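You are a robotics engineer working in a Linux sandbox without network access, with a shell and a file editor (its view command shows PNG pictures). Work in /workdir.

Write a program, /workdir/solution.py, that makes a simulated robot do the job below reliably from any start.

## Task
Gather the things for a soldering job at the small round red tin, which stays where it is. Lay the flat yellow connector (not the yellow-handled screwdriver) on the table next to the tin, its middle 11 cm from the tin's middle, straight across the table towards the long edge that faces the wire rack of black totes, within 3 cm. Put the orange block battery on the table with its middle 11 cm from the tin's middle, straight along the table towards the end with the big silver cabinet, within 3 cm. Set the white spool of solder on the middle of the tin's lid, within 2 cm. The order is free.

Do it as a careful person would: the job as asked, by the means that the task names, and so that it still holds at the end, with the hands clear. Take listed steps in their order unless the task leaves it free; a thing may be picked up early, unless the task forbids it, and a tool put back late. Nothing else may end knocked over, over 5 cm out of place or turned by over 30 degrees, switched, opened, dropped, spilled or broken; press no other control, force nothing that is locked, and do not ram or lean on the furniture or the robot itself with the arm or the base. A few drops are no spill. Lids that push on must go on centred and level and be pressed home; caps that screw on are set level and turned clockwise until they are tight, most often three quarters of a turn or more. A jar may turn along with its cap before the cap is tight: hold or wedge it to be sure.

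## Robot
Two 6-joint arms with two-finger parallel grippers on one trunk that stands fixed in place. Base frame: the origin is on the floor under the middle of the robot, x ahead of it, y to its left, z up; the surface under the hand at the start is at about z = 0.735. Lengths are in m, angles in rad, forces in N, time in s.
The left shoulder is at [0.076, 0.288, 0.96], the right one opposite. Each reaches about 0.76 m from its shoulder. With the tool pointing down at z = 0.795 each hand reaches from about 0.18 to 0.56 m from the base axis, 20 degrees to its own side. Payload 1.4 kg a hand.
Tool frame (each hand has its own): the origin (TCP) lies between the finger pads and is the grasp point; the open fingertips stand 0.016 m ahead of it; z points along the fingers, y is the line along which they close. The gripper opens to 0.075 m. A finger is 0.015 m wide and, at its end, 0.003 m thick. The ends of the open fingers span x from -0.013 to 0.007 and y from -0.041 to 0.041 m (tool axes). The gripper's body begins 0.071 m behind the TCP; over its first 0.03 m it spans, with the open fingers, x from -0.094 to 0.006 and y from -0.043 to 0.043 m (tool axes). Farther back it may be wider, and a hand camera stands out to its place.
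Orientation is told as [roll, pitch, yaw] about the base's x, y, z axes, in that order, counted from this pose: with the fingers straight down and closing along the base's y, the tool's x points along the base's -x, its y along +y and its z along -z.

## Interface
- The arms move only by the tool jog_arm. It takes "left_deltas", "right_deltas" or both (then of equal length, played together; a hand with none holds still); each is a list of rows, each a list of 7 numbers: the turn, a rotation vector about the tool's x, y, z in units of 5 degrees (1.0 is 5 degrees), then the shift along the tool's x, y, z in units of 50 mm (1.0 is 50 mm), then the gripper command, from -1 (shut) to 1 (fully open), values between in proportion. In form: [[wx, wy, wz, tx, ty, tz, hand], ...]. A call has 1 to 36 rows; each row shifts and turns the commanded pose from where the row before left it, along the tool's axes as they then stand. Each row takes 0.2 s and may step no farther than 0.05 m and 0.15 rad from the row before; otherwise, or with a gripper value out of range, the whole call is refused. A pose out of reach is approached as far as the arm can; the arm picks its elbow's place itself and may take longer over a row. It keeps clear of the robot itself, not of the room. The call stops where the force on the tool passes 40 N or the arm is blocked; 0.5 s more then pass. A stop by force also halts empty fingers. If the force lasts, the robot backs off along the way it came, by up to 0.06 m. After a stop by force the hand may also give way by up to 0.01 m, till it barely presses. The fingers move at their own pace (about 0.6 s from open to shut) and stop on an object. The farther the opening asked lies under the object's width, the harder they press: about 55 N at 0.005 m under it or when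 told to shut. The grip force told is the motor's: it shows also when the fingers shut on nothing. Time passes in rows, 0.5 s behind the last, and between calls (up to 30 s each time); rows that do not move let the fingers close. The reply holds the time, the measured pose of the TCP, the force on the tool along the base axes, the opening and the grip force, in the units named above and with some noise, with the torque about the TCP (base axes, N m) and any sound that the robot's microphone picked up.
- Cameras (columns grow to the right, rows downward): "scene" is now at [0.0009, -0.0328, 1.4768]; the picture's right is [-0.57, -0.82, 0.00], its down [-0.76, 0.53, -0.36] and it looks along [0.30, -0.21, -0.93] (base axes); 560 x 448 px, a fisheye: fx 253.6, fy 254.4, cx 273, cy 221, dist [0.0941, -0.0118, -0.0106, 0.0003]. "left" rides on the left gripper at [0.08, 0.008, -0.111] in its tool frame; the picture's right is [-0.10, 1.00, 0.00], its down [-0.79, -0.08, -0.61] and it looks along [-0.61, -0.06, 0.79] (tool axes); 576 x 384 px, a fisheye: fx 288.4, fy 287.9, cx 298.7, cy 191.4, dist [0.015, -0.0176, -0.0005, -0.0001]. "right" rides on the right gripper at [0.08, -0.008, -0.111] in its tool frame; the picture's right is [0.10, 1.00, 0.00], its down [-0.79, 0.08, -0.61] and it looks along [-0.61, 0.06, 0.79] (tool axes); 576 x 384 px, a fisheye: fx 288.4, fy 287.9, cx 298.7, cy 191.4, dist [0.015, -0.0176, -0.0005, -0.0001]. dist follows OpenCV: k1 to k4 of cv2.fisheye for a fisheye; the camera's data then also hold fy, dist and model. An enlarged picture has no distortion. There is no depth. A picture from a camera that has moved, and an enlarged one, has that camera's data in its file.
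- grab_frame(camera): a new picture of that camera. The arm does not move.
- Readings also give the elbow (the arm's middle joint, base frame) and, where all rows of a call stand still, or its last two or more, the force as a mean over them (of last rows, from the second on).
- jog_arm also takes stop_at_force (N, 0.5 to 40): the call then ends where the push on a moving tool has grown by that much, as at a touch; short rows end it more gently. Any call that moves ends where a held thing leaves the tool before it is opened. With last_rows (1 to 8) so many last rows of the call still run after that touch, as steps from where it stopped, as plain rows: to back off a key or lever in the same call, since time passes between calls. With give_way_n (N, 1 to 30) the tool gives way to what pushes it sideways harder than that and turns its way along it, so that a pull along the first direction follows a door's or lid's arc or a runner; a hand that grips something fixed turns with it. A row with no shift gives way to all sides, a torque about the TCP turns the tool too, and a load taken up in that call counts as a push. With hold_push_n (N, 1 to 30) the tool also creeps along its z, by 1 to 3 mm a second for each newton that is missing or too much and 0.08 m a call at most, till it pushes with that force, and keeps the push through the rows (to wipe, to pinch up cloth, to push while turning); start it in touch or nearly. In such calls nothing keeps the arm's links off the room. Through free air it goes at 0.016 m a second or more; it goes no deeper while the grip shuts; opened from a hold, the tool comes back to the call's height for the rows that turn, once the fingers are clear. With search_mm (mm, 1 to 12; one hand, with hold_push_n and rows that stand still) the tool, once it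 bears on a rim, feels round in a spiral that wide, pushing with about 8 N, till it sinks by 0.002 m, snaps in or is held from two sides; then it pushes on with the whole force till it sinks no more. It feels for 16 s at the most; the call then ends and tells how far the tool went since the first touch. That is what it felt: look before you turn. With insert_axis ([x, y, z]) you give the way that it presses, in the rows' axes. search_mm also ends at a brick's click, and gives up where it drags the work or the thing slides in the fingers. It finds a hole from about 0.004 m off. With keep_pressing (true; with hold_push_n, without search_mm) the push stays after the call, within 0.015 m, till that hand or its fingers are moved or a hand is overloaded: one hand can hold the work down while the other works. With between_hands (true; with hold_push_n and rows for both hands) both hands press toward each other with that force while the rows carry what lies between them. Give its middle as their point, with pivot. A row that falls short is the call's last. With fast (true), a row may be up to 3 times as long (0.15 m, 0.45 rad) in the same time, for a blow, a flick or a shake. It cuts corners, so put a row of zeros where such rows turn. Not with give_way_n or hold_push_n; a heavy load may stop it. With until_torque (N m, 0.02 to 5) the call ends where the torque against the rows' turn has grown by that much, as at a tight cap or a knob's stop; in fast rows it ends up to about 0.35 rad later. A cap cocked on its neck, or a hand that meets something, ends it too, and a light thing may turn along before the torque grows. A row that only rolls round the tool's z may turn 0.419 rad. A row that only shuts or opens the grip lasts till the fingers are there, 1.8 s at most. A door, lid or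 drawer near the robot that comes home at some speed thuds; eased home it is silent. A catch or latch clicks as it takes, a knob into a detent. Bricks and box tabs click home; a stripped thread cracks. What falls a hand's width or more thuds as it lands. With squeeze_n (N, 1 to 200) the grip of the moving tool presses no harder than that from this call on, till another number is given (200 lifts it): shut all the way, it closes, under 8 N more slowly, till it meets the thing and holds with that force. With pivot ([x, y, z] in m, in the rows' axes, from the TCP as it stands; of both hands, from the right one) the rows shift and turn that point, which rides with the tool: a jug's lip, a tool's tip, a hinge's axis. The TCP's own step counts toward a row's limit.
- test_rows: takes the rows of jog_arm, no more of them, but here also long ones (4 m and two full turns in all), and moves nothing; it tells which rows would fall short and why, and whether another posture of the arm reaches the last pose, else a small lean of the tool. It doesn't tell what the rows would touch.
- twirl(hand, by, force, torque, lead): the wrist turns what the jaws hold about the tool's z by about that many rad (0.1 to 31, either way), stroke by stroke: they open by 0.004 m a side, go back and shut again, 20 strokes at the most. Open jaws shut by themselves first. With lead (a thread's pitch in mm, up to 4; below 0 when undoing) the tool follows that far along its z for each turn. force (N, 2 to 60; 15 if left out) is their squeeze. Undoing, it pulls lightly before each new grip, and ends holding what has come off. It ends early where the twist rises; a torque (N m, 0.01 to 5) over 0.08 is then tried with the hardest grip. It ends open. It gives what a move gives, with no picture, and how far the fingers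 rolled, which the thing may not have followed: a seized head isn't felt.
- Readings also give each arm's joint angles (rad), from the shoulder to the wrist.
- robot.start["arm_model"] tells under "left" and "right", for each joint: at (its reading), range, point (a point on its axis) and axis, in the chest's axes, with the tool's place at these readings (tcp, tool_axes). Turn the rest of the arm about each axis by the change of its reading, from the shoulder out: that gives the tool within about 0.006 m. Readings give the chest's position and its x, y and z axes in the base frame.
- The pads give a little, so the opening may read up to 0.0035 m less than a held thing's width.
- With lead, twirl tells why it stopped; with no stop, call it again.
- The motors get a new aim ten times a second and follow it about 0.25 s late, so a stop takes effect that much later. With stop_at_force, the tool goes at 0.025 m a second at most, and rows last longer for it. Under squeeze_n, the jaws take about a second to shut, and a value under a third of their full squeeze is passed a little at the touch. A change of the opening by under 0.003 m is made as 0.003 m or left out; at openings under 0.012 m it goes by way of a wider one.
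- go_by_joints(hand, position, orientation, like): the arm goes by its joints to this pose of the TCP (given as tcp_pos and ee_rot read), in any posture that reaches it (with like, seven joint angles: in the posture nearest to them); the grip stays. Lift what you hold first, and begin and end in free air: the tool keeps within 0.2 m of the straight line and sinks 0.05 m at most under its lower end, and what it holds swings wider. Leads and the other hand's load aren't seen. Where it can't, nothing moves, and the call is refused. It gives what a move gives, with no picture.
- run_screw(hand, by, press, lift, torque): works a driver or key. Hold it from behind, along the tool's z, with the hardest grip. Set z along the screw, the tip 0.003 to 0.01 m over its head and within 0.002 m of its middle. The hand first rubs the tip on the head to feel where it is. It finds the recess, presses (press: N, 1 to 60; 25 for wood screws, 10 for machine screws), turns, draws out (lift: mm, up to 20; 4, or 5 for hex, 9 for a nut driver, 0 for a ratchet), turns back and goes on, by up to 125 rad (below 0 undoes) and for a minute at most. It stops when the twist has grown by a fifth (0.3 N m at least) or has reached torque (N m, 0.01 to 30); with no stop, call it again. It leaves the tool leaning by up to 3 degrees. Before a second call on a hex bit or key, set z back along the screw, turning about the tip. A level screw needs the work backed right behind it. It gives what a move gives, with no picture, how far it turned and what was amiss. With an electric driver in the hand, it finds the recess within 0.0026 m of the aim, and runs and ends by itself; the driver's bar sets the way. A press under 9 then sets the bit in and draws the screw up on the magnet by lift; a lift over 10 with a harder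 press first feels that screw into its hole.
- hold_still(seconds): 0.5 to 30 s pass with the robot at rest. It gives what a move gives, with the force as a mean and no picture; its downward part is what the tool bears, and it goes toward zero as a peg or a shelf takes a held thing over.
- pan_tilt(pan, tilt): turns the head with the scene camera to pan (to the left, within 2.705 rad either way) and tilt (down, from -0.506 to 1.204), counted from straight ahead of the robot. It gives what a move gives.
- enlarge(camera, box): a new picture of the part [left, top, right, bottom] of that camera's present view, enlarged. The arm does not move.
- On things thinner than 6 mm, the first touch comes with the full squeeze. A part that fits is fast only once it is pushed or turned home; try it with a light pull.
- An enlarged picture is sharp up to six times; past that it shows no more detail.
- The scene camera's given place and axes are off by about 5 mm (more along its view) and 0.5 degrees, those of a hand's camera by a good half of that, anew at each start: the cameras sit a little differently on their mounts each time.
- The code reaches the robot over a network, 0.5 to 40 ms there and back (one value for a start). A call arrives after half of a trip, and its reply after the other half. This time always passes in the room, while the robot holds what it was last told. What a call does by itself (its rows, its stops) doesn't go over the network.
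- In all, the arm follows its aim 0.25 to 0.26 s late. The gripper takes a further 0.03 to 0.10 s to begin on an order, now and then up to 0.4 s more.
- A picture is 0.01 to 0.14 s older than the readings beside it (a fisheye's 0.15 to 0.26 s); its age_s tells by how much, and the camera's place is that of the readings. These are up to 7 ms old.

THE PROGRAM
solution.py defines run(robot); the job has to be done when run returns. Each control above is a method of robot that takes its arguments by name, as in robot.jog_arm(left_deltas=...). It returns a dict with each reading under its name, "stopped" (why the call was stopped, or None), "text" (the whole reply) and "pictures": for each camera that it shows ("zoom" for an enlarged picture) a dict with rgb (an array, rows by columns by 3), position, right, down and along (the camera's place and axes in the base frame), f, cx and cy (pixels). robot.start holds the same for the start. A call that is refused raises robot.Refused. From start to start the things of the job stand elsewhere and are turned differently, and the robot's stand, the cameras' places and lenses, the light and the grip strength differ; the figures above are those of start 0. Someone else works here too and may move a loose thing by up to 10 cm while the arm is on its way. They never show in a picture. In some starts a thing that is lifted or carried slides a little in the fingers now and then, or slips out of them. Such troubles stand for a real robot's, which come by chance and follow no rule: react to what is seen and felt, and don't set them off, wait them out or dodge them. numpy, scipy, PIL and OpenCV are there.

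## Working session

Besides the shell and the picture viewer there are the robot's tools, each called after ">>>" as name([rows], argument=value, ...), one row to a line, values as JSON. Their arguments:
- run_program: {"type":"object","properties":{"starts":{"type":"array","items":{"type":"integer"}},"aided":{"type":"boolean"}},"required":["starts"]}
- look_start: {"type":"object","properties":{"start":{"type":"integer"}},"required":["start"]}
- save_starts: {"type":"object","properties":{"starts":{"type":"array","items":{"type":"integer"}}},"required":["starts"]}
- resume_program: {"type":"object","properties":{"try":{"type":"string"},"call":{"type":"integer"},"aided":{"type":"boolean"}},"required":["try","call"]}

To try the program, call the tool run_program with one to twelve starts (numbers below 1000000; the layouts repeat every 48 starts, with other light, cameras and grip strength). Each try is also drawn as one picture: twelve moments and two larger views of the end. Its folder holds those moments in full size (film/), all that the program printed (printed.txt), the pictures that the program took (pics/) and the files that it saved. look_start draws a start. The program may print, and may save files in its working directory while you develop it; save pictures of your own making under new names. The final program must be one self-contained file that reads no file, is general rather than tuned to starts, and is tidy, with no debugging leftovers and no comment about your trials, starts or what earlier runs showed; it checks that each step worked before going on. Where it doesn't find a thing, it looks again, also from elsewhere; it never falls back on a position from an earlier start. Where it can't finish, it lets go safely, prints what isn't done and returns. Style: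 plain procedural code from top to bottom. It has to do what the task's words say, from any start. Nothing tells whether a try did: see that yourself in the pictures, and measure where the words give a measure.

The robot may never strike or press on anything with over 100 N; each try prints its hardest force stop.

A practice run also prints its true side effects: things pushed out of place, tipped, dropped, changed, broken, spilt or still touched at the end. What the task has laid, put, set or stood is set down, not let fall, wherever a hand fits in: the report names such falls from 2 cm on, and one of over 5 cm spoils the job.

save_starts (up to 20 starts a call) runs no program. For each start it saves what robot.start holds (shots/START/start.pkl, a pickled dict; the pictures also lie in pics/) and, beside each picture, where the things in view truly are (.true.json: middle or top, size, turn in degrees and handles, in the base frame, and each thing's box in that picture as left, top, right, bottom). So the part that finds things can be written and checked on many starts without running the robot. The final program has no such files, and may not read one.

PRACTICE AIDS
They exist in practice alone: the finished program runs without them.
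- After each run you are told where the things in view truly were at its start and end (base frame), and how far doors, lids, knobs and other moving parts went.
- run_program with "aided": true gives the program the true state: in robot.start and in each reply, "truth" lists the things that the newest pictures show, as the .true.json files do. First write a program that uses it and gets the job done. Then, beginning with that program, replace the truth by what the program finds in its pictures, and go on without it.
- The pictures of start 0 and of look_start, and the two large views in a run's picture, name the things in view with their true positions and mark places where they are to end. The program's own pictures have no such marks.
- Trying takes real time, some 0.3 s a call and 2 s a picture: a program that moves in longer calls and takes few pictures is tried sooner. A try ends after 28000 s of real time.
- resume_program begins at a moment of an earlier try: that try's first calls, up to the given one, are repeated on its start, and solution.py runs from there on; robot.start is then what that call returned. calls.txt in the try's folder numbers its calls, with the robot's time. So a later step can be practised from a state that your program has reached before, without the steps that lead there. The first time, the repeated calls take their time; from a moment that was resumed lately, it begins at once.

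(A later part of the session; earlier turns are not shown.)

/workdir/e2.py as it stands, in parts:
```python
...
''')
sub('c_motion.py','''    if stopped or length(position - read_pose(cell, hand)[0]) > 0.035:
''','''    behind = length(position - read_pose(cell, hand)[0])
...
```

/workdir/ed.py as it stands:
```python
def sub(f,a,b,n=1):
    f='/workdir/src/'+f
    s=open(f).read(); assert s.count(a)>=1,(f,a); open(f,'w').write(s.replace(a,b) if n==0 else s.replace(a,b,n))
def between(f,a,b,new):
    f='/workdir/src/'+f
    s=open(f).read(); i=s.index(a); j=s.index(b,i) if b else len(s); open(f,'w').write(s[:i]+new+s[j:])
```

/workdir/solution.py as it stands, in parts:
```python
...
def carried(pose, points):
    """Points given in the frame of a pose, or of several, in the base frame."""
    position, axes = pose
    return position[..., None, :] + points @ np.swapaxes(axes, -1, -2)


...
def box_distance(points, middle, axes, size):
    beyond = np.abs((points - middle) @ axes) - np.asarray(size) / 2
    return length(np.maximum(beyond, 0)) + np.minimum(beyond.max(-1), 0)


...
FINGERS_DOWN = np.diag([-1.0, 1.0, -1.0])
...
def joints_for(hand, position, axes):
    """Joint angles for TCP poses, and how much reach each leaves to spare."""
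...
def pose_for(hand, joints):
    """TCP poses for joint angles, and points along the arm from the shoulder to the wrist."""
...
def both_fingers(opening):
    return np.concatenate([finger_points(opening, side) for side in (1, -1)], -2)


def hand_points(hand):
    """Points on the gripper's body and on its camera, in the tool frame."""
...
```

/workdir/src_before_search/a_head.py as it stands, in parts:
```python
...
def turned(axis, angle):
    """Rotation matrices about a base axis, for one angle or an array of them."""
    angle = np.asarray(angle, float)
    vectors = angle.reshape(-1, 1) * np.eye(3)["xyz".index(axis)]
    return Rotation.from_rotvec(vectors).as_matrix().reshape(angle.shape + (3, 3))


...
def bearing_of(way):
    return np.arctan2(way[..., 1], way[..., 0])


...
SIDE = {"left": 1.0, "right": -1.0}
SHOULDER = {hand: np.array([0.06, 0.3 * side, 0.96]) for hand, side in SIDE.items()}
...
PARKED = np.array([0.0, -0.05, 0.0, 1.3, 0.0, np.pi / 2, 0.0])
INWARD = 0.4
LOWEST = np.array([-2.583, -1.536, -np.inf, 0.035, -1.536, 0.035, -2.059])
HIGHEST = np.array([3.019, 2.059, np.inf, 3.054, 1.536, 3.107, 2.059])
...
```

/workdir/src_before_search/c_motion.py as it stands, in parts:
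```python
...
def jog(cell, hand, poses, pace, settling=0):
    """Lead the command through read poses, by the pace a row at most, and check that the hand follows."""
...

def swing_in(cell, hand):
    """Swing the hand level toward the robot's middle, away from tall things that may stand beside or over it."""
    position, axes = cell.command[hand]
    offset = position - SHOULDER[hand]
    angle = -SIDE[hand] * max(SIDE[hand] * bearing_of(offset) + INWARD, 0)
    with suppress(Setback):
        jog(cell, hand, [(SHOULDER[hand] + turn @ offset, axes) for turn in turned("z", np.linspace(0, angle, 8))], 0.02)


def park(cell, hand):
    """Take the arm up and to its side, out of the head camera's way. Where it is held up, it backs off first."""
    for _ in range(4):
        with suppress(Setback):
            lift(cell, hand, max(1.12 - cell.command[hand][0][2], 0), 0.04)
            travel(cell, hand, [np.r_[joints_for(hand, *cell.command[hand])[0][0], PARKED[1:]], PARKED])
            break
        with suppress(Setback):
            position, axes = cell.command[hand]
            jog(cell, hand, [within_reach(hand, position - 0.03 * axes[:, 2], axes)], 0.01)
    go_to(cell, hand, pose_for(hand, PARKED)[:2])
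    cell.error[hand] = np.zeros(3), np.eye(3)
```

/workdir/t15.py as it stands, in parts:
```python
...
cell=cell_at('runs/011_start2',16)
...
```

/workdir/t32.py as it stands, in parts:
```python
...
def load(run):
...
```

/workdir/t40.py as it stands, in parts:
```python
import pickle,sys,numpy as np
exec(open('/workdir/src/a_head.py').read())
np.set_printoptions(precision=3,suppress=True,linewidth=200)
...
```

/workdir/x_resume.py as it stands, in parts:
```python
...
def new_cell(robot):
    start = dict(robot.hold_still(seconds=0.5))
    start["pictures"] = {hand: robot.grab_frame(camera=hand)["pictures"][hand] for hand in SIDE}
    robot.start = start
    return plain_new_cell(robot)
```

View /workdir/pics/a.jpg

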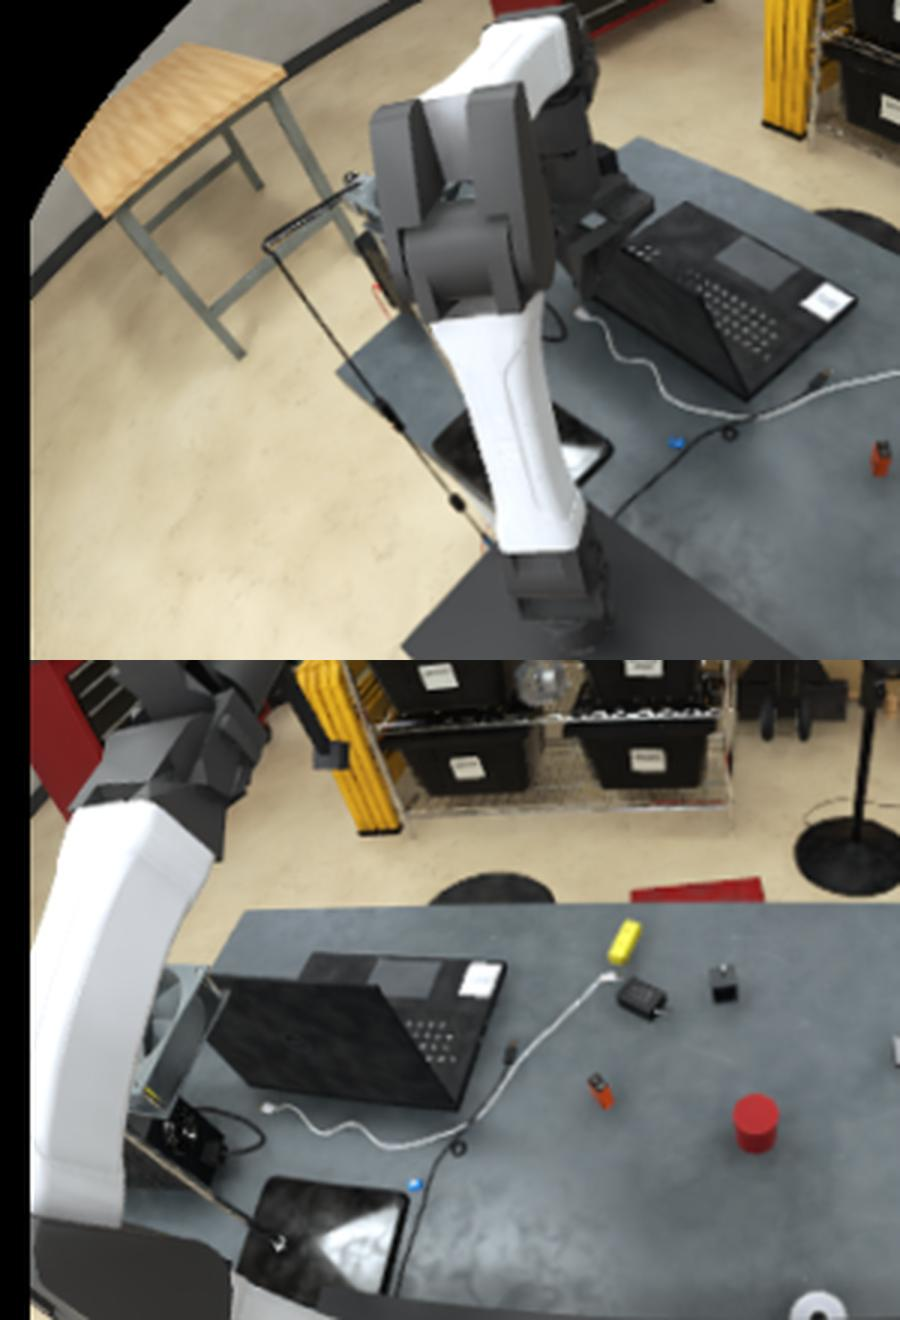

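```bash
cd /workdir; python - <<'E'
import pickle,numpy as np
np.set_printoptions(precision=3,suppress=True,linewidth=200)
L=pickle.load(open('runs/060_start290/log.pkl','rb'))
for i,e in enumerate(L[:12]):
    r=e[2]
    print(i,e[0],r.get('t'),r.get('stopped'),np.array(r['left_tcp_pos']),np.array(r['left_ee_rot']),np.array(r['left_force']),np.array(r['left_joint angles']))
E
head -12 runs/060_start290/notes.txt | cut -c1-250; cat runs/060_start290/pics/000_left.json; python - <<'E'
import json,glob
for f in glob.glob('/workdir/runs/060_start290/*.json')+glob.glob('/workdir/runs/060_start290/*.txt'): print(f)
E
```

```text
0 start 0.0 None [0.307 0.541 0.981] [-0.002 -0.003 -0.009] [0.2 0.  0.1] [-0.691  0.412  0.     1.323  1.405  1.567 -0.7  ]
1 jog_arm 2.1 None [0.307 0.54  0.981] [-0.002 -0.003 -0.009] [-0.1  1.  -0.3] [-0.691  0.412  0.     1.323  1.405  1.567 -0.7  ]
2 jog_arm 4.1 None [0.307 0.54  0.981] [-0.002 -0.003 -0.009] [-1.  -0.3  0. ] [-0.691  0.412  0.     1.323  1.405  1.567 -0.7  ]
3 jog_arm 11.8 None [0.307 0.54  0.981] [-0.002 -0.003 -0.009] [ 0.5 -0.4  0.1] [-0.691  0.412  0.     1.323  1.405  1.567 -0.7  ]
4 jog_arm 14.6 None [0.307 0.54  0.981] [-0.002 -0.003 -0.009] [ 0.3 -0.8  0.3] [-0.691  0.412  0.     1.323  1.405  1.567 -0.7  ]
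5 go_by_joints 15.3 None [0.307 0.54  0.981] [-0.002 -0.003 -0.009] [-0.1 -0.3 -0.7] [-0.691  0.412  0.     1.323  1.405  1.567 -0.7  ]
6 jog_arm 20.2 None [0.379 0.168 0.983] [ 0.    -0.007 -0.01 ] [-0.9  0.7  0.6] [0.351 0.443 0.    1.269 1.422 1.574 0.34 ]
7 jog_arm 22.4 None [0.426 0.149 1.127] [-0.173 -0.45   0.03 ] [-3.8  3.1 -5.1] [0.354 0.403 0.    0.738 1.52  1.573 0.344]
8 jog_arm 30.1 None [0.515 0.197 1.386] [ 3.138 -1.265  2.925] [ 1.   0.1 -1.5] [ 0.225 -0.04   0.     1.299  0.007  1.574 -0.002]
9 jog_arm 31.8 None [0.526 0.299 1.387] [ 3.131 -1.262 -3.131] [ 2.5 -1.   1.3] [ 0.003 -0.04   0.     1.297  0.003  1.573 -0.003]
10 go_by_joints 32.6 None [0.526 0.299 1.387] [ 3.129 -1.262 -3.131] [ 0.5 -1.   1.1] [ 0.003 -0.04   0.     1.297  0.003  1.574 -0.005]
11 pan_tilt 34.0 None [0.526 0.299 1.387] [ 3.131 -1.262 -3.129] [ 2.9 -0.5  0.2] [ 0.003 -0.04   0.     1.297  0.003  1.574 -0.005]
[14] find scene tin [406.2   6.9 764.5] yaw -1  0.96
[20] rack 0.2 [np.int64(5727), np.int64(0)]
[29] find scene spool [180.8 -56.8 750.5] yaw -1  1.0
[30] find scene tin [408.9   8.8 764.5] yaw -2  0.97
[32] find scene battery [455.2 204.3 759. ] yaw 41  0.99
[34] find scene connector [717.5 209.4 746. ] yaw -14  1.0
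[34]   off connector [198.7 200.1  -0. ]
[34]   off battery [ 45.9 305.5   0. ]
[34]   off spool [-228.   -65.6  -59. ]
[46] warp [ 1.   0.  -4.8 -0.   1.  -3.4 -0.   0.   1. ]
[46] plan connector left cost 2.3 (place 0.9) [709.7 210.4 753.7] head -8 tilt 48 bank 0 pad [0. 0. 6.] open 54 gaps [29.8 31.1 21.8] spare 29 -> [518.   17.1 753.7] head -84 tilt 48 bank 0
[46] plan battery right cost 0.8 (place 0.0) [449.3 199.2 763.1] head 41 tilt 45 bank 0 pad [0. 0. 2.] open 45 gaps [70.1 89.  38.5] spare 39 -> [ 403.4 -106.2  763.1] head 40 tilt 45 bank 0
{"position": [0.2273, 0.5498, 1.0918], "right": [0.1057, 0.9944, 0.0001], "down": [0.7839, -0.0834, 0.6153], "along": [0.6119, -0.065, -0.7882], "f": 288.4, "cx": 298.7, "cy": 191.4, "fy": 287.9, "dist": [0.015, -0.0176, -0.0005, -0.0001], "model": "fisheye", "age_s": 0.218}/workdir/runs/060_start290/calls.txt
/workdir/runs/060_start290/notes.txt
/workdir/runs/060_start290/printed.txt
```

```bash
cd /workdir; cp -r src src_before_swing; cat ed.py; cat build.py; cat x_sink.py | head -30; python - <<'E'
from ed import *
between('c_motion.py','def swing_in(cell, hand):','def park(cell, hand):','''def swing_in(cell, hand):
    """Swing the hand level toward the robot's middle and hardly ahead, as tall things may stand round it."""
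    position, axes = cell.command[hand]
    offset = position - SHOULDER[hand]
    angle = -SIDE[hand] * max(SIDE[hand] * bearing_of(offset) + INWARD, 0)
    way = SHOULDER[hand] + turned("z", np.linspace(0, angle, 16)) @ offset
    way[:, 0] = np.minimum(way[:, 0], max(position[0], SWING_AHEAD))
    with suppress(Setback):
        jog(cell, hand, [(place, axes) for place in way], 0.02)


''')
sub('a_head.py','INWARD = 0.4\n','INWARD, SWING_AHEAD = 0.4, 0.29\n')
E
sed -n '/def swing_in/,/def park/p' src/c_motion.py
```

```text
def sub(f,a,b,n=1):
    f='/workdir/src/'+f
    s=open(f).read(); assert s.count(a)>=1,(f,a); open(f,'w').write(s.replace(a,b) if n==0 else s.replace(a,b,n))
def between(f,a,b,new):
    f='/workdir/src/'+f
    s=open(f).read(); i=s.index(a); j=s.index(b,i) if b else len(s); open(f,'w').write(s[:i]+new+s[j:])
import glob,sys,re
mode=sys.argv[1] if len(sys.argv)>1 else 'dev'
src=''.join(open(f).read() for f in sorted(glob.glob('/workdir/src/[a-y]_*.py')))
if mode=='final':
    src=''.join(l for l in src.splitlines(True) if not l.rstrip().endswith('#dev'))
else:
    for f in sys.argv[2:]: src+='\n\n'+open(f).read()
    src+=open('/workdir/src/z_dev.py').read()
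compile(src,'solution.py','exec')
open('/workdir/solution.py','w').write(src); print(len(src.splitlines()),'lines')
def sink(cell, hand, depth):
    heights, extra = [], None
    kind = min(cell.things.values(), key=lambda t: length(t.middle - true_pose(cell, hand)[0]) + (t.kind == 'tin')).kind
    for _ in range(int(depth / 0.002)):
        position, axes = cell.command[hand]
        jog(cell, hand, [within_reach(hand, position - 0.002 * UP, axes)], 0.004)
        heights.append(read_pose(cell, hand)[0][2])
        t = TRUTH.get(NAME[kind], {})
        say('   sink', kind, extra, np.round(heights[-1] * 1000, 1), 'lead', (cell.command[hand][0] - read_pose(cell, hand)[0]) * 1000, cell.readings[hand + "_force"], 'true', np.array(t.get('centre', [0])) * 1000, t.get('tilt'), level=2)
        under_way = heights[0] - heights[-1] > 0.005 or heights[-1] - position[2] > 0.01
        if extra is None and under_way and len(heights) > 2 and heights[-3] - heights[-1] < 0.001:
            extra = 0
        if extra is not None:
            extra += 1
            if extra > 6:
                jog(cell, hand, [(position + 0.008 * UP, axes)], 0.004)
                return True
    return False
def swing_in(cell, hand):
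    """Swing the hand level toward the robot's middle and hardly ahead, as tall things may stand round it."""
    position, axes = cell.command[hand]
    offset = position - SHOULDER[hand]
    angle = -SIDE[hand] * max(SIDE[hand] * bearing_of(offset) + INWARD, 0)
    way = SHOULDER[hand] + turned("z", np.linspace(0, angle, 16)) @ offset
    way[:, 0] = np.minimum(way[:, 0], max(position[0], SWING_AHEAD))
    with suppress(Setback):
        jog(cell, hand, [(place, axes) for place in way], 0.02)


def park(cell, hand):
```

```bash
cd /workdir; python build.py dev; cat > t70.py <<'E'
import pickle,numpy as np,json,glob
from solution import *
np.set_printoptions(precision=3,suppress=True,linewidth=200)
R=pickle.load(open('starts.pkl','rb'))
lid_c=np.array([0.408,0.567,0.871]); lid_ax=turned('z',np.radians(-3))@turned('y',np.radians(-17)); lid_s=[0.008,0.33,0.237]
fan_c=np.array([0.225,0.542,1.144]); fan_s=[0.12,0.12,0.038]
def way(hand,p,new):
    off=p-SHOULDER[hand]; ang=-SIDE[hand]*max(SIDE[hand]*bearing_of(off)+INWARD,0)
    w=SHOULDER[hand]+turned('z',np.linspace(0,ang,60))@off
    if new: w[:,0]=np.minimum(w[:,0],max(p[0],new))
    return w
for n,h,p,q,yaw,rot in sorted(R,key=lambda r:-r[3][1]):
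    if h!='left' or q[1]<0.36: continue
    T=turned('z',-np.radians(yaw)); t=q-T@p
    out=[]
    for new in (0,0.29,0.27):
        w=way(h,p,new); ax=np.broadcast_to(FINGERS_DOWN,(len(w),3,3))
        pts=carried((w,ax),np.r_[hand_points(h),both_fingers(0.075)])@T.T+t
        j,sp=joints_for(h,w,ax); links=pose_for(h,j)[2]@T.T+t
        dl=box_distance(pts,lid_c,lid_ax,lid_s).min(1); df=box_distance(pts,fan_c,np.eye(3),fan_s).min(1); dk=box_distance(links,fan_c,np.eye(3),fan_s).min(1)
        out.append('lid %3d>%3d fan %3d>%3d link %3d>%3d j5 %.2f'%(dl[0]*1e3,dl.min()*1e3,df[0]*1e3,df.min()*1e3,dk[0]*1e3,dk.min()*1e3,j[:,4].max()))
    if n in (290,32,288,100,232,61,205,234,123,13,18,66,287,43,133,104,26,53,200,140,19,31): print(n,p,int(yaw),' | '.join(out))
E
python t70.py
```

```text
1794 lines
290 [0.307 0.541 0.981] 0 lid  21> -3 fan   4>  4 link  52> 52 j5 1.43 | lid  21> 19 fan   4>  4 link  52> 52 j5 1.41 | lid  21> 19 fan   4>  4 link  52> 52 j5 1.41
32 [0.285 0.422 0.969] 0 lid  27>  5 fan  16> 16 link  44> 44 j5 1.28 | lid  27> 21 fan  16> 16 link  44> 44 j5 1.28 | lid  27> 25 fan  16> 16 link  44> 44 j5 1.28
288 [0.285 0.421 0.979] 0 lid  34> 12 fan   6>  6 link  44> 44 j5 1.32 | lid  34> 29 fan   6>  6 link  44> 44 j5 1.31 | lid  34> 31 fan   6>  6 link  44> 44 j5 1.31
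100 [0.288 0.419 0.986] 0 lid  38> 16 fan   0>  0 link  46> 46 j5 1.34 | lid  38> 34 fan   0>  0 link  46> 46 j5 1.34 | lid  38> 36 fan   0>  0 link  46> 46 j5 1.34
232 [0.29  0.415 0.959] 0 lid  16>  1 fan  26> 26 link  42> 42 j5 1.24 | lid  16> 15 fan  26> 26 link  42> 42 j5 1.24 | lid  16> 15 fan  26> 26 link  42> 42 j5 1.24
61 [0.238 0.602 0.941] 45 lid  67> 67 fan 143>143 link  48> 48 j5 1.28 | lid  67> 47 fan 143> 96 link  48> 48 j5 1.26 | lid  67> 28 fan 143> 81 link  48> 48 j5 1.25
205 [0.236 0.6   0.974] 45 lid  74> 74 fan 130>130 link  49> 49 j5 1.41 | lid  74> 55 fan 130> 80 link  49> 49 j5 1.38 | lid  74> 35 fan 130> 61 link  49> 49 j5 1.38
234 [0.263 0.456 0.982] 0 lid  51> 13 fan   3>  3 link  21> 21 j5 1.33 | lid  51> 32 fan   3>  3 link  21> 21 j5 1.33 | lid  51> 45 fan   3>  3 link  21> 21 j5 1.33
123 [0.277 0.441 0.989] 0 lid  46> 17 fan  -3> -3 link  35> 35 j5 1.36 | lid  46> 36 fan  -3> -3 link  35> 35 j5 1.35 | lid  46> 45 fan  -3> -3 link  35> 35 j5 1.35
13 [0.196 0.52  1.016] 45 lid  14> 14 fan  42> 42 link  59> 59 j5 1.47 | lid  14> 14 fan  42> 42 link  59> 59 j5 1.46 | lid  14> 14 fan  42> 42 link  59> 59 j5 1.46
18 [0.259 0.467 1.008] 0 lid  71> 34 fan  -6> -6 link  25> 25 j5 1.44 | lid  71> 50 fan  -6> -6 link  25> 25 j5 1.43 | lid  71> 64 fan  -6> -6 link  25> 25 j5 1.43
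66 [0.258 0.465 1.001] 0 lid  67> 30 fan  -4> -4 link  23> 23 j5 1.41 | lid  67> 45 fan  -4> -4 link  23> 23 j5 1.40 | lid  67> 58 fan  -4> -4 link  23> 23 j5 1.40
287 [0.262 0.461 1.013] 0 lid  73> 38 fan   0>  0 link  33> 33 j5 1.45 | lid  73> 53 fan   0>  0 link  33> 33 j5 1.45 | lid  73> 67 fan   0>  0 link  33> 33 j5 1.45
43 [0.266 0.455 0.981] 0 lid  47> 15 fan   6>  6 link  36> 36 j5 1.33 | lid  47> 31 fan   6>  6 link  36> 36 j5 1.33 | lid  47> 44 fan   6>  6 link  36> 36 j5 1.32
133 [0.185 0.631 0.94 ] 45 lid 148>148 fan 221>221 link 192>192 j5 1.28 | lid 148>148 fan 221>221 link 192>192 j5 1.25 | lid 148>141 fan 221>221 link 192>192 j5 1.25
104 [0.186 0.63  0.94 ] 45 lid 103>103 fan 173>173 link 183>183 j5 1.28 | lid 103>103 fan 173>173 link 183>183 j5 1.26 | lid 103>103 fan 173>173 link 183>183 j5 1.25
26 [0.187 0.629 0.942] 45 lid 104>104 fan 173>173 link 184>184 j5 1.29 | lid 104>104 fan 173>173 link 184>184 j5 1.26 | lid 104>104 fan 173>173 link 184>184 j5 1.26
53 [0.158 0.551 0.965] 45 lid  98> 98 fan 145>145 link 203>203 j5 1.27 | lid  98> 98 fan 145>145 link 203>203 j5 1.27 | lid  98> 98 fan 145>145 link 203>203 j5 1.27
200 [0.158 0.55  0.99 ] 45 lid  67> 67 fan  93> 93 link 196>196 j5 1.37 | lid  67> 67 fan  93> 93 link 196>196 j5 1.37 | lid  67> 67 fan  93> 93 link 196>196 j5 1.36
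140 [0.157 0.539 1.02 ] 45 lid 109>109 fan 135>135 link 205>205 j5 1.48 | lid 109>109 fan 135>135 link 205>205 j5 1.48 | lid 109>109 fan 135>135 link 205>205 j5 1.48
19 [0.157 0.538 0.991] 45 lid  68> 68 fan  88> 88 link 197>197 j5 1.36 | lid  68> 68 fan  88> 88 link 197>197 j5 1.36 | lid  68> 68 fan  88> 88 link 197>197 j5 1.36
31 [0.186 0.631 0.94 ] 45 lid 150>150 fan 226>226 link 241>241 j5 1.28 | lid 150>150 fan 226>226 link 241>241 j5 1.26 | lid 150>150 fan 226>226 link 241>241 j5 1.25
```

```bash
cd /workdir; cat src/z_dev.py | tail -40; cat x_resume.py
```

```text
            o[k // 6 * 320:k // 6 * 320 + 320, k % 6 * 320:k % 6 * 320 + 320] = f[2]
        cv2.imwrite('fits.jpg', o[..., ::-1])


class Log:
    def __init__(s, robot):
        s.r = robot; s.start = robot.start; s.Refused = robot.Refused
        s.keep('start', {}, robot.start)

    def keep(s, n, k, r):
        for t in r.get('truth', []) or []:
            TRUTH[t['name']] = t
        r = dict(r); r['pictures'] = {c: {a: b for a, b in p.items() if a != 'rgb'} for c, p in (r.get('pictures') or {}).items()}
        LOG.append((n, k, r))

    def __getattr__(s, n):
        f = getattr(s.r, n)

        def g(**k):
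            r = f(**k); s.keep(n, k, r)
            return r
        return g


plain_run = globals().get('run')


def run(robot):
    try:
        plain_run(Log(robot))
    except Exception:
        NOTES.append(traceback.format_exc()); print(traceback.format_exc()[-900:])
    finally:
        save_fits()
        pickle.dump(LOG, open('log.pkl', 'wb'))
        open('notes.txt', 'w').write('\n'.join(NOTES) + '\n')


def truths():
    return ' '.join(f"{k[:4]} {np.array(TRUTH[n]['centre']) * 1000} {TRUTH[n]['yaw']}" for k, n in NAME.items() if n in TRUTH and k in ('connector', 'spool'))
plain_new_cell = new_cell


def new_cell(robot):
    start = dict(robot.hold_still(seconds=0.5))
    start["pictures"] = {hand: robot.grab_frame(camera=hand)["pictures"][hand] for hand in SIDE}
    robot.start = start
    return plain_new_cell(robot)
```

```bash
cd /workdir; cat > x_open.py <<'E'
def run(robot):
    cell = new_cell(robot)
    for hand in sorted(SIDE, key=lambda hand: abs(cell.command[hand][0][1])):
        swing_in(cell, hand)
        park(cell, hand)
    robot.pan_tilt(pan=0.9, tilt=0.9)
    robot.grab_frame(camera="scene")
E
python build.py dev x_open.py
```

```text
1803 lines
```

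>>> run_program(starts=[290,100,232,61,123,13,18])

```text
start 290: the program ran to its end; ended at 38 s after 12 calls; force stops 0; side effects: none; picture: runs/062_start290/film.png
truly, at the start (base frame, m): thermocouple connector middle [0.723, 0.197, 0.746], turned -104.0 degrees; work table top [0.59, -0.1, 0.735], turned -90.0 degrees; block battery middle [0.457, 0.195, 0.759], turned -137.0 degrees; solder spool middle [0.182, -0.064, 0.75], turned -10.0 degrees; flux tin lid middle [0.41, 0.0, 0.788], turned -90.0 degrees; laptop lid middle [0.408, 0.567, 0.871], turned to 107.0 degrees (shut 0.0, open 135.0); blower rotor middle [0.225, 0.542, 1.144], turned to 0.0 degrees (shut 0.0, open 360.0); blower stand middle [0.187, 0.589, 0.948], turned -90.0 degrees; blower lead middle [0.097, 0.667, 1.007]; splice connector middle [0.325, 0.42, 0.74], turned -70.0 degrees; inline regulator middle [0.097, 0.667, 0.863], turned -90.0 degrees; flux tin middle [0.41, 0.0, 0.763], turned -90.0 degrees; rubber grommet middle [0.379, 0.375, 0.738], turned -90.0 degrees; usb plug middle [0.416, 0.694, 0.738], turned 80.0 degrees; usb cable middle [0.461, 0.425, 0.737]; regulator lead middle [0.097, 0.667, 0.75]
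truly, at the end (base frame, m): thermocouple connector middle [0.723, 0.197, 0.746], turned -104.0 degrees; work table top [0.59, -0.1, 0.735], turned -90.0 degrees; block battery middle [0.457, 0.195, 0.759], turned -137.0 degrees; solder spool middle [0.182, -0.064, 0.75], turned -10.0 degrees; flux tin lid middle [0.41, 0.0, 0.788], turned -90.0 degrees
truly, parts that move: laptop lid turns from 0 (shut) to 135 (open) degrees: 107 at the start, 107 to 107 on the way, 107 at the end; blower rotor turns from 0 (shut) to 360 (open) degrees: 0 at the start, 0 to 0 on the way, 0 at the end

start 100: the program ran to its end; ended at 33 s after 12 calls; force stops 0; side effects: none; picture: runs/062_start100/film.png
truly, at the start (base frame, m): thermocouple connector middle [0.72, -0.038, 0.746], turned -104.0 degrees; work table top [0.59, -0.2, 0.735], turned -90.0 degrees; block battery middle [0.378, 0.054, 0.759], turned -69.0 degrees; solder spool middle [0.31, -0.133, 0.75], turned -164.0 degrees; flux tin lid middle [0.41, -0.1, 0.788], turned -90.0 degrees; blower rotor middle [0.225, 0.442, 1.144], turned to 0.0 degrees (shut 0.0, open 360.0); laptop lid middle [0.408, 0.467, 0.871], turned to 107.0 degrees (shut 0.0, open 135.0); blower stand middle [0.187, 0.489, 0.948], turned -90.0 degrees; blower lead middle [0.097, 0.567, 1.007]; flux tin middle [0.41, -0.1, 0.763], turned -90.0 degrees; motor connector middle [0.525, -0.314, 0.745], turned -90.0 degrees; splice connector middle [0.325, 0.32, 0.74], turned -70.0 degrees; inline regulator middle [0.097, 0.567, 0.863], turned -90.0 degrees; rubber grommet middle [0.379, 0.275, 0.738], turned -90.0 degrees; usb cable middle [0.461, 0.325, 0.737]; usb plug middle [0.416, 0.594, 0.738],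 turned 80.0 degrees
truly, at the end (base frame, m): thermocouple connector middle [0.72, -0.038, 0.746], turned -104.0 degrees; work table top [0.59, -0.2, 0.735], turned -90.0 degrees; block battery middle [0.378, 0.054, 0.759], turned -69.0 degrees; solder spool middle [0.31, -0.133, 0.75], turned -164.0 degrees; flux tin lid middle [0.41, -0.1, 0.788], turned -90.0 degrees; blower rotor middle [0.225, 0.442, 1.144], turned to 0.0 degrees (shut 0.0, open 360.0)
truly, parts that move: blower rotor turns from 0 (shut) to 360 (open) degrees: 0 at the start, 0 to 0 on the way, 0 at the end; laptop lid turns from 0 (shut) to 135 (open) degrees: 107 at the start, 107 to 107 on the way, 107 at the end

start 232: the program ran to its end; ended at 34 s after 12 calls; force stops 0; side effects: none; picture: runs/062_start232/film.png
truly, at the start (base frame, m): thermocouple connector middle [0.725, 0.096, 0.746], turned -104.0 degrees; work table top [0.59, -0.2, 0.735], turned -90.0 degrees; block battery middle [0.456, 0.056, 0.759], turned -3.0 degrees; solder spool middle [0.325, -0.331, 0.75], turned 166.0 degrees; flux tin lid middle [0.41, -0.1, 0.788], turned -90.0 degrees; laptop lid middle [0.408, 0.467, 0.871], turned to 107.0 degrees (shut 0.0, open 135.0); blower stand middle [0.187, 0.489, 0.948], turned -90.0 degrees; blower rotor middle [0.225, 0.442, 1.144], turned to 0.0 degrees (shut 0.0, open 360.0); splice connector middle [0.325, 0.32, 0.74], turned -70.0 degrees; inline regulator middle [0.097, 0.567, 0.863], turned -90.0 degrees; rubber grommet middle [0.379, 0.275, 0.738], turned -90.0 degrees; usb cable middle [0.461, 0.325, 0.737]; flux tin middle [0.41, -0.1, 0.763], turned -90.0 degrees; usb plug middle [0.416, 0.594, 0.738], turned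 80.0 degrees; regulator lead middle [0.097, 0.567, 0.75]; laptop middle [0.563, 0.458, 0.744], turned -93.0 degrees
truly, at the end (base frame, m): thermocouple connector middle [0.725, 0.096, 0.746], turned -104.0 degrees; work table top [0.59, -0.2, 0.735], turned -90.0 degrees; block battery middle [0.456, 0.056, 0.759], turned -3.0 degrees; solder spool middle [0.325, -0.331, 0.75], turned 166.0 degrees; flux tin lid middle [0.41, -0.1, 0.788], turned -90.0 degrees; blower rotor middle [0.225, 0.442, 1.144], turned to 0.0 degrees (shut 0.0, open 360.0)
truly, parts that move: laptop lid turns from 0 (shut) to 135 (open) degrees: 107 at the start, 107 to 107 on the way, 107 at the end; blower rotor turns from 0 (shut) to 360 (open) degrees: 0 at the start, 0 to 0 on the way, 0 at the end

start 61: the program ran to its end; ended at 40 s after 12 calls; force stops 0; side effects: none; picture: runs/062_start61/film.png
truly, at the start (base frame, m): thermocouple connector middle [0.69, 0.518, 0.746], turned -59.0 degrees; work table top [0.735, 0.24, 0.735], turned -45.0 degrees; block battery middle [0.487, 0.21, 0.759], turned -61.0 degrees; solder spool middle [0.429, -0.066, 0.75], turned -140.0 degrees; flux tin lid middle [0.537, 0.184, 0.788], turned -45.0 degrees; laptop lid middle [0.135, 0.583, 0.871], turned to 107.0 degrees (shut 0.0, open 135.0); laptop middle [0.251, 0.687, 0.744], turned -48.0 degrees; usb cable middle [0.273, 0.52, 0.737]; data plug middle [0.382, 0.503, 0.739], turned -45.0 degrees; rubber grommet middle [0.25, 0.427, 0.738], turned -45.0 degrees; splice connector middle [0.18, 0.421, 0.74], turned -25.0 degrees; laptop power button middle [0.076, 0.731, 0.754], slid to -0.0 (shut 0.0, open 0.002); usb plug middle [0.05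, 0.679, 0.738], turned 125.0 degrees; blower stand middle [-0.037, 0.443, 0.948], turned -45.0 degrees; blower rotor middle [0.023, 0.436, 1.144], turned to 0.0 degrees (shut 0.0, open 360.0); usb plug middle [0.564, 0.508, 0.738], turned -35.0 degrees
truly, at the end (base frame, m): thermocouple connector middle [0.69, 0.518, 0.746], turned -59.0 degrees; work table top [0.735, 0.24, 0.735], turned -45.0 degrees; block battery middle [0.487, 0.21, 0.759], turned -61.0 degrees; solder spool middle [0.429, -0.066, 0.75], turned -140.0 degrees; flux tin lid middle [0.537, 0.184, 0.788], turned -45.0 degrees
truly, parts that move: laptop lid turns from 0 (shut) to 135 (open) degrees: 107 at the start, 107 to 107 on the way, 107 at the end; laptop power button slides from 0 (shut) to 2 (open) mm: -0 at the start, -0 to -0 on the way, -0 at the end; blower rotor turns from 0 (shut) to 360 (open) degrees: 0 at the start, 0 to 0 on the way, 0 at the end

start 123: the program ran to its end; ended at 34 s after 12 calls; force stops 0; side effects: none; picture: runs/062_start123/film.png
truly, at the start (base frame, m): thermocouple connector middle [0.714, 0.058, 0.746], turned -104.0 degrees; work table top [0.59, -0.15, 0.735], turned -90.0 degrees; block battery middle [0.525, 0.14, 0.759], turned 135.0 degrees; solder spool middle [0.377, -0.234, 0.75], turned -136.0 degrees; flux tin lid middle [0.41, -0.05, 0.788], turned -90.0 degrees; blower rotor middle [0.225, 0.492, 1.144], turned to 0.0 degrees (shut 0.0, open 360.0); laptop lid middle [0.408, 0.517, 0.871], turned to 107.0 degrees (shut 0.0, open 135.0); blower stand middle [0.187, 0.539, 0.948], turned -90.0 degrees; blower lead middle [0.097, 0.617, 1.007]; splice connector middle [0.325, 0.37, 0.74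], turned -70.0 degrees; inline regulator middle [0.097, 0.617, 0.863], turned -90.0 degrees; flux tin middle [0.41, -0.05, 0.763], turned -90.0 degrees; rubber grommet middle [0.379, 0.325, 0.738], turned -90.0 degrees; usb cable middle [0.461, 0.375, 0.737]; regulator lead middle [0.097, 0.617, 0.75]; usb plug middle [0.416, 0.644, 0.738], turned 80.0 degrees
truly, at the end (base frame, m): thermocouple connector middle [0.714, 0.058, 0.746], turned -104.0 degrees; work table top [0.59, -0.15, 0.735], turned -90.0 degrees; block battery middle [0.525, 0.14, 0.759], turned 135.0 degrees; solder spool middle [0.377, -0.234, 0.75], turned -136.0 degrees; flux tin lid middle [0.41, -0.05, 0.788], turned -90.0 degrees
truly, parts that move: blower rotor turns from 0 (shut) to 360 (open) degrees: 0 at the start, 0 to 0 on the way, 0 at the end; laptop lid turns from 0 (shut) to 135 (open) degrees: 107 at the start, 107 to 107 on the way, 107 at the end

start 13: the program ran to its end; ended at 38 s after 12 calls; force stops 0; side effects: none; picture: runs/062_start13/film.png
truly, at the start (base frame, m): thermocouple connector middle [0.69, 0.518, 0.746], turned -59.0 degrees; work table top [0.735, 0.24, 0.735], turned -45.0 degrees; block battery middle [0.487, 0.21, 0.759], turned -61.0 degrees; solder spool middle [0.429, -0.066, 0.75], turned -140.0 degrees; flux tin lid middle [0.537, 0.184, 0.788], turned -45.0 degrees; laptop lid middle [0.135, 0.583, 0.871], turned to 107.0 degrees (shut 0.0, open 135.0); blower rotor middle [0.023, 0.436, 1.144], turned to 0.0 degrees (shut 0.0, open 360.0); usb cable middle [0.273, 0.52, 0.737]; splice connector middle [0.18, 0.421, 0.74], turned -25.0 degrees; rubber grommet middle [0.25, 0.427, 0.738], turned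 -45.0 degrees; blower stand middle [-0.037, 0.443, 0.948], turned -45.0 degrees; laptop middle [0.251, 0.687, 0.744], turned -48.0 degrees; data plug middle [0.382, 0.503, 0.739], turned -45.0 degrees; usb plug middle [0.05, 0.679, 0.738], turned 125.0 degrees; laptop power button middle [0.076, 0.731, 0.754], slid to -0.0 (shut 0.0, open 0.002); blower lead middle [-0.156, 0.434, 1.007]
truly, at the end (base frame, m): thermocouple connector middle [0.69, 0.518, 0.746], turned -59.0 degrees; work table top [0.735, 0.24, 0.735], turned -45.0 degrees; block battery middle [0.487, 0.21, 0.759], turned -61.0 degrees; solder spool middle [0.429, -0.066, 0.75], turned -140.0 degrees; flux tin lid middle [0.537, 0.184, 0.788], turned -45.0 degrees
truly, parts that move: laptop lid turns from 0 (shut) to 135 (open) degrees: 107 at the start, 107 to 107 on the way, 107 at the end; blower rotor turns from 0 (shut) to 360 (open) degrees: 0 at the start, 0 to 0 on the way, 0 at the end; laptop power button slides from 0 (shut) to 2 (open) mm: -0 at the start, -0 to -0 on the way, -0 at the end

start 18: the program ran to its end; ended at 34 s after 12 calls; force stops 0; side effects: none; picture: runs/062_start18/film.png
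truly, at the start (base frame, m): thermocouple connector middle [0.752, 0.095, 0.746], turned -104.0 degrees; work table top [0.59, -0.1, 0.735], turned -90.0 degrees; block battery middle [0.47, 0.123, 0.759], turned -94.0 degrees; solder spool middle [0.192, -0.049, 0.75], turned -87.0 degrees; flux tin lid middle [0.41, 0.0, 0.788], turned -90.0 degrees; laptop lid middle [0.408, 0.567, 0.871], turned to 107.0 degrees (shut 0.0, open 135.0); blower stand middle [0.187, 0.589, 0.948], turned -90.0 degrees; flux tin middle [0.41, 0.0, 0.763], turned -90.0 degrees; blower lead middle [0.097, 0.667, 1.007]; motor connector middle [0.525, -0.214, 0.745], turned -90.0 degrees; splice connector middle [0.325, 0.42, 0.74], turned -70.0 degrees; inline regulator middle [0.097, 0.667, 0.863], turned -90.0 degrees; rubber grommet middle [0.379, 0.375, 0.738], turned -90.0 degrees; usb cable middle [0.461, 0.425, 0.737]; regulator lead middle [0.097, 0.667, 0.75]; usb plug middle [0.416, 0.694, 0.738], turned 80.0 degrees
truly, at the end (base frame, m): thermocouple connector middle [0.752, 0.095, 0.746], turned -104.0 degrees; work table top [0.59, -0.1, 0.735], turned -90.0 degrees; block battery middle [0.47, 0.123, 0.759], turned -94.0 degrees; solder spool middle [0.192, -0.049, 0.75], turned -87.0 degrees; flux tin lid middle [0.41, 0.0, 0.788], turned -90.0 degrees
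truly, parts that move: laptop lid turns from 0 (shut) to 135 (open) degrees: 107 at the start, 107 to 107 on the way, 107 at the end
```

```bash
cd /workdir; python build.py dev; cat res.py; cat nt2.sh
```

```text
1794 lines
# python res.py RUNPREFIX : errors from the last truths and setbacks
import pickle,sys,glob,numpy as np,re
for d in sorted(glob.glob('runs/'+sys.argv[1]+'*')):
    notes=open(d+'/notes.txt').read().splitlines()
    print(d, len(notes), '|', '; '.join(l[:70] for l in notes if re.search('SETBACK|STOP|Traceback|unseen.*in sight',l)))
#!/bin/bash
# the connector's part of a run
awk '/plan connector/{on=1} /plan battery|plan spool/{on=0} on' runs/$1/notes.txt | grep -v "   down\|warp\|  off \|  hold \|saw tin\|both\|find scene" | cut -c1-${2:-165}
```

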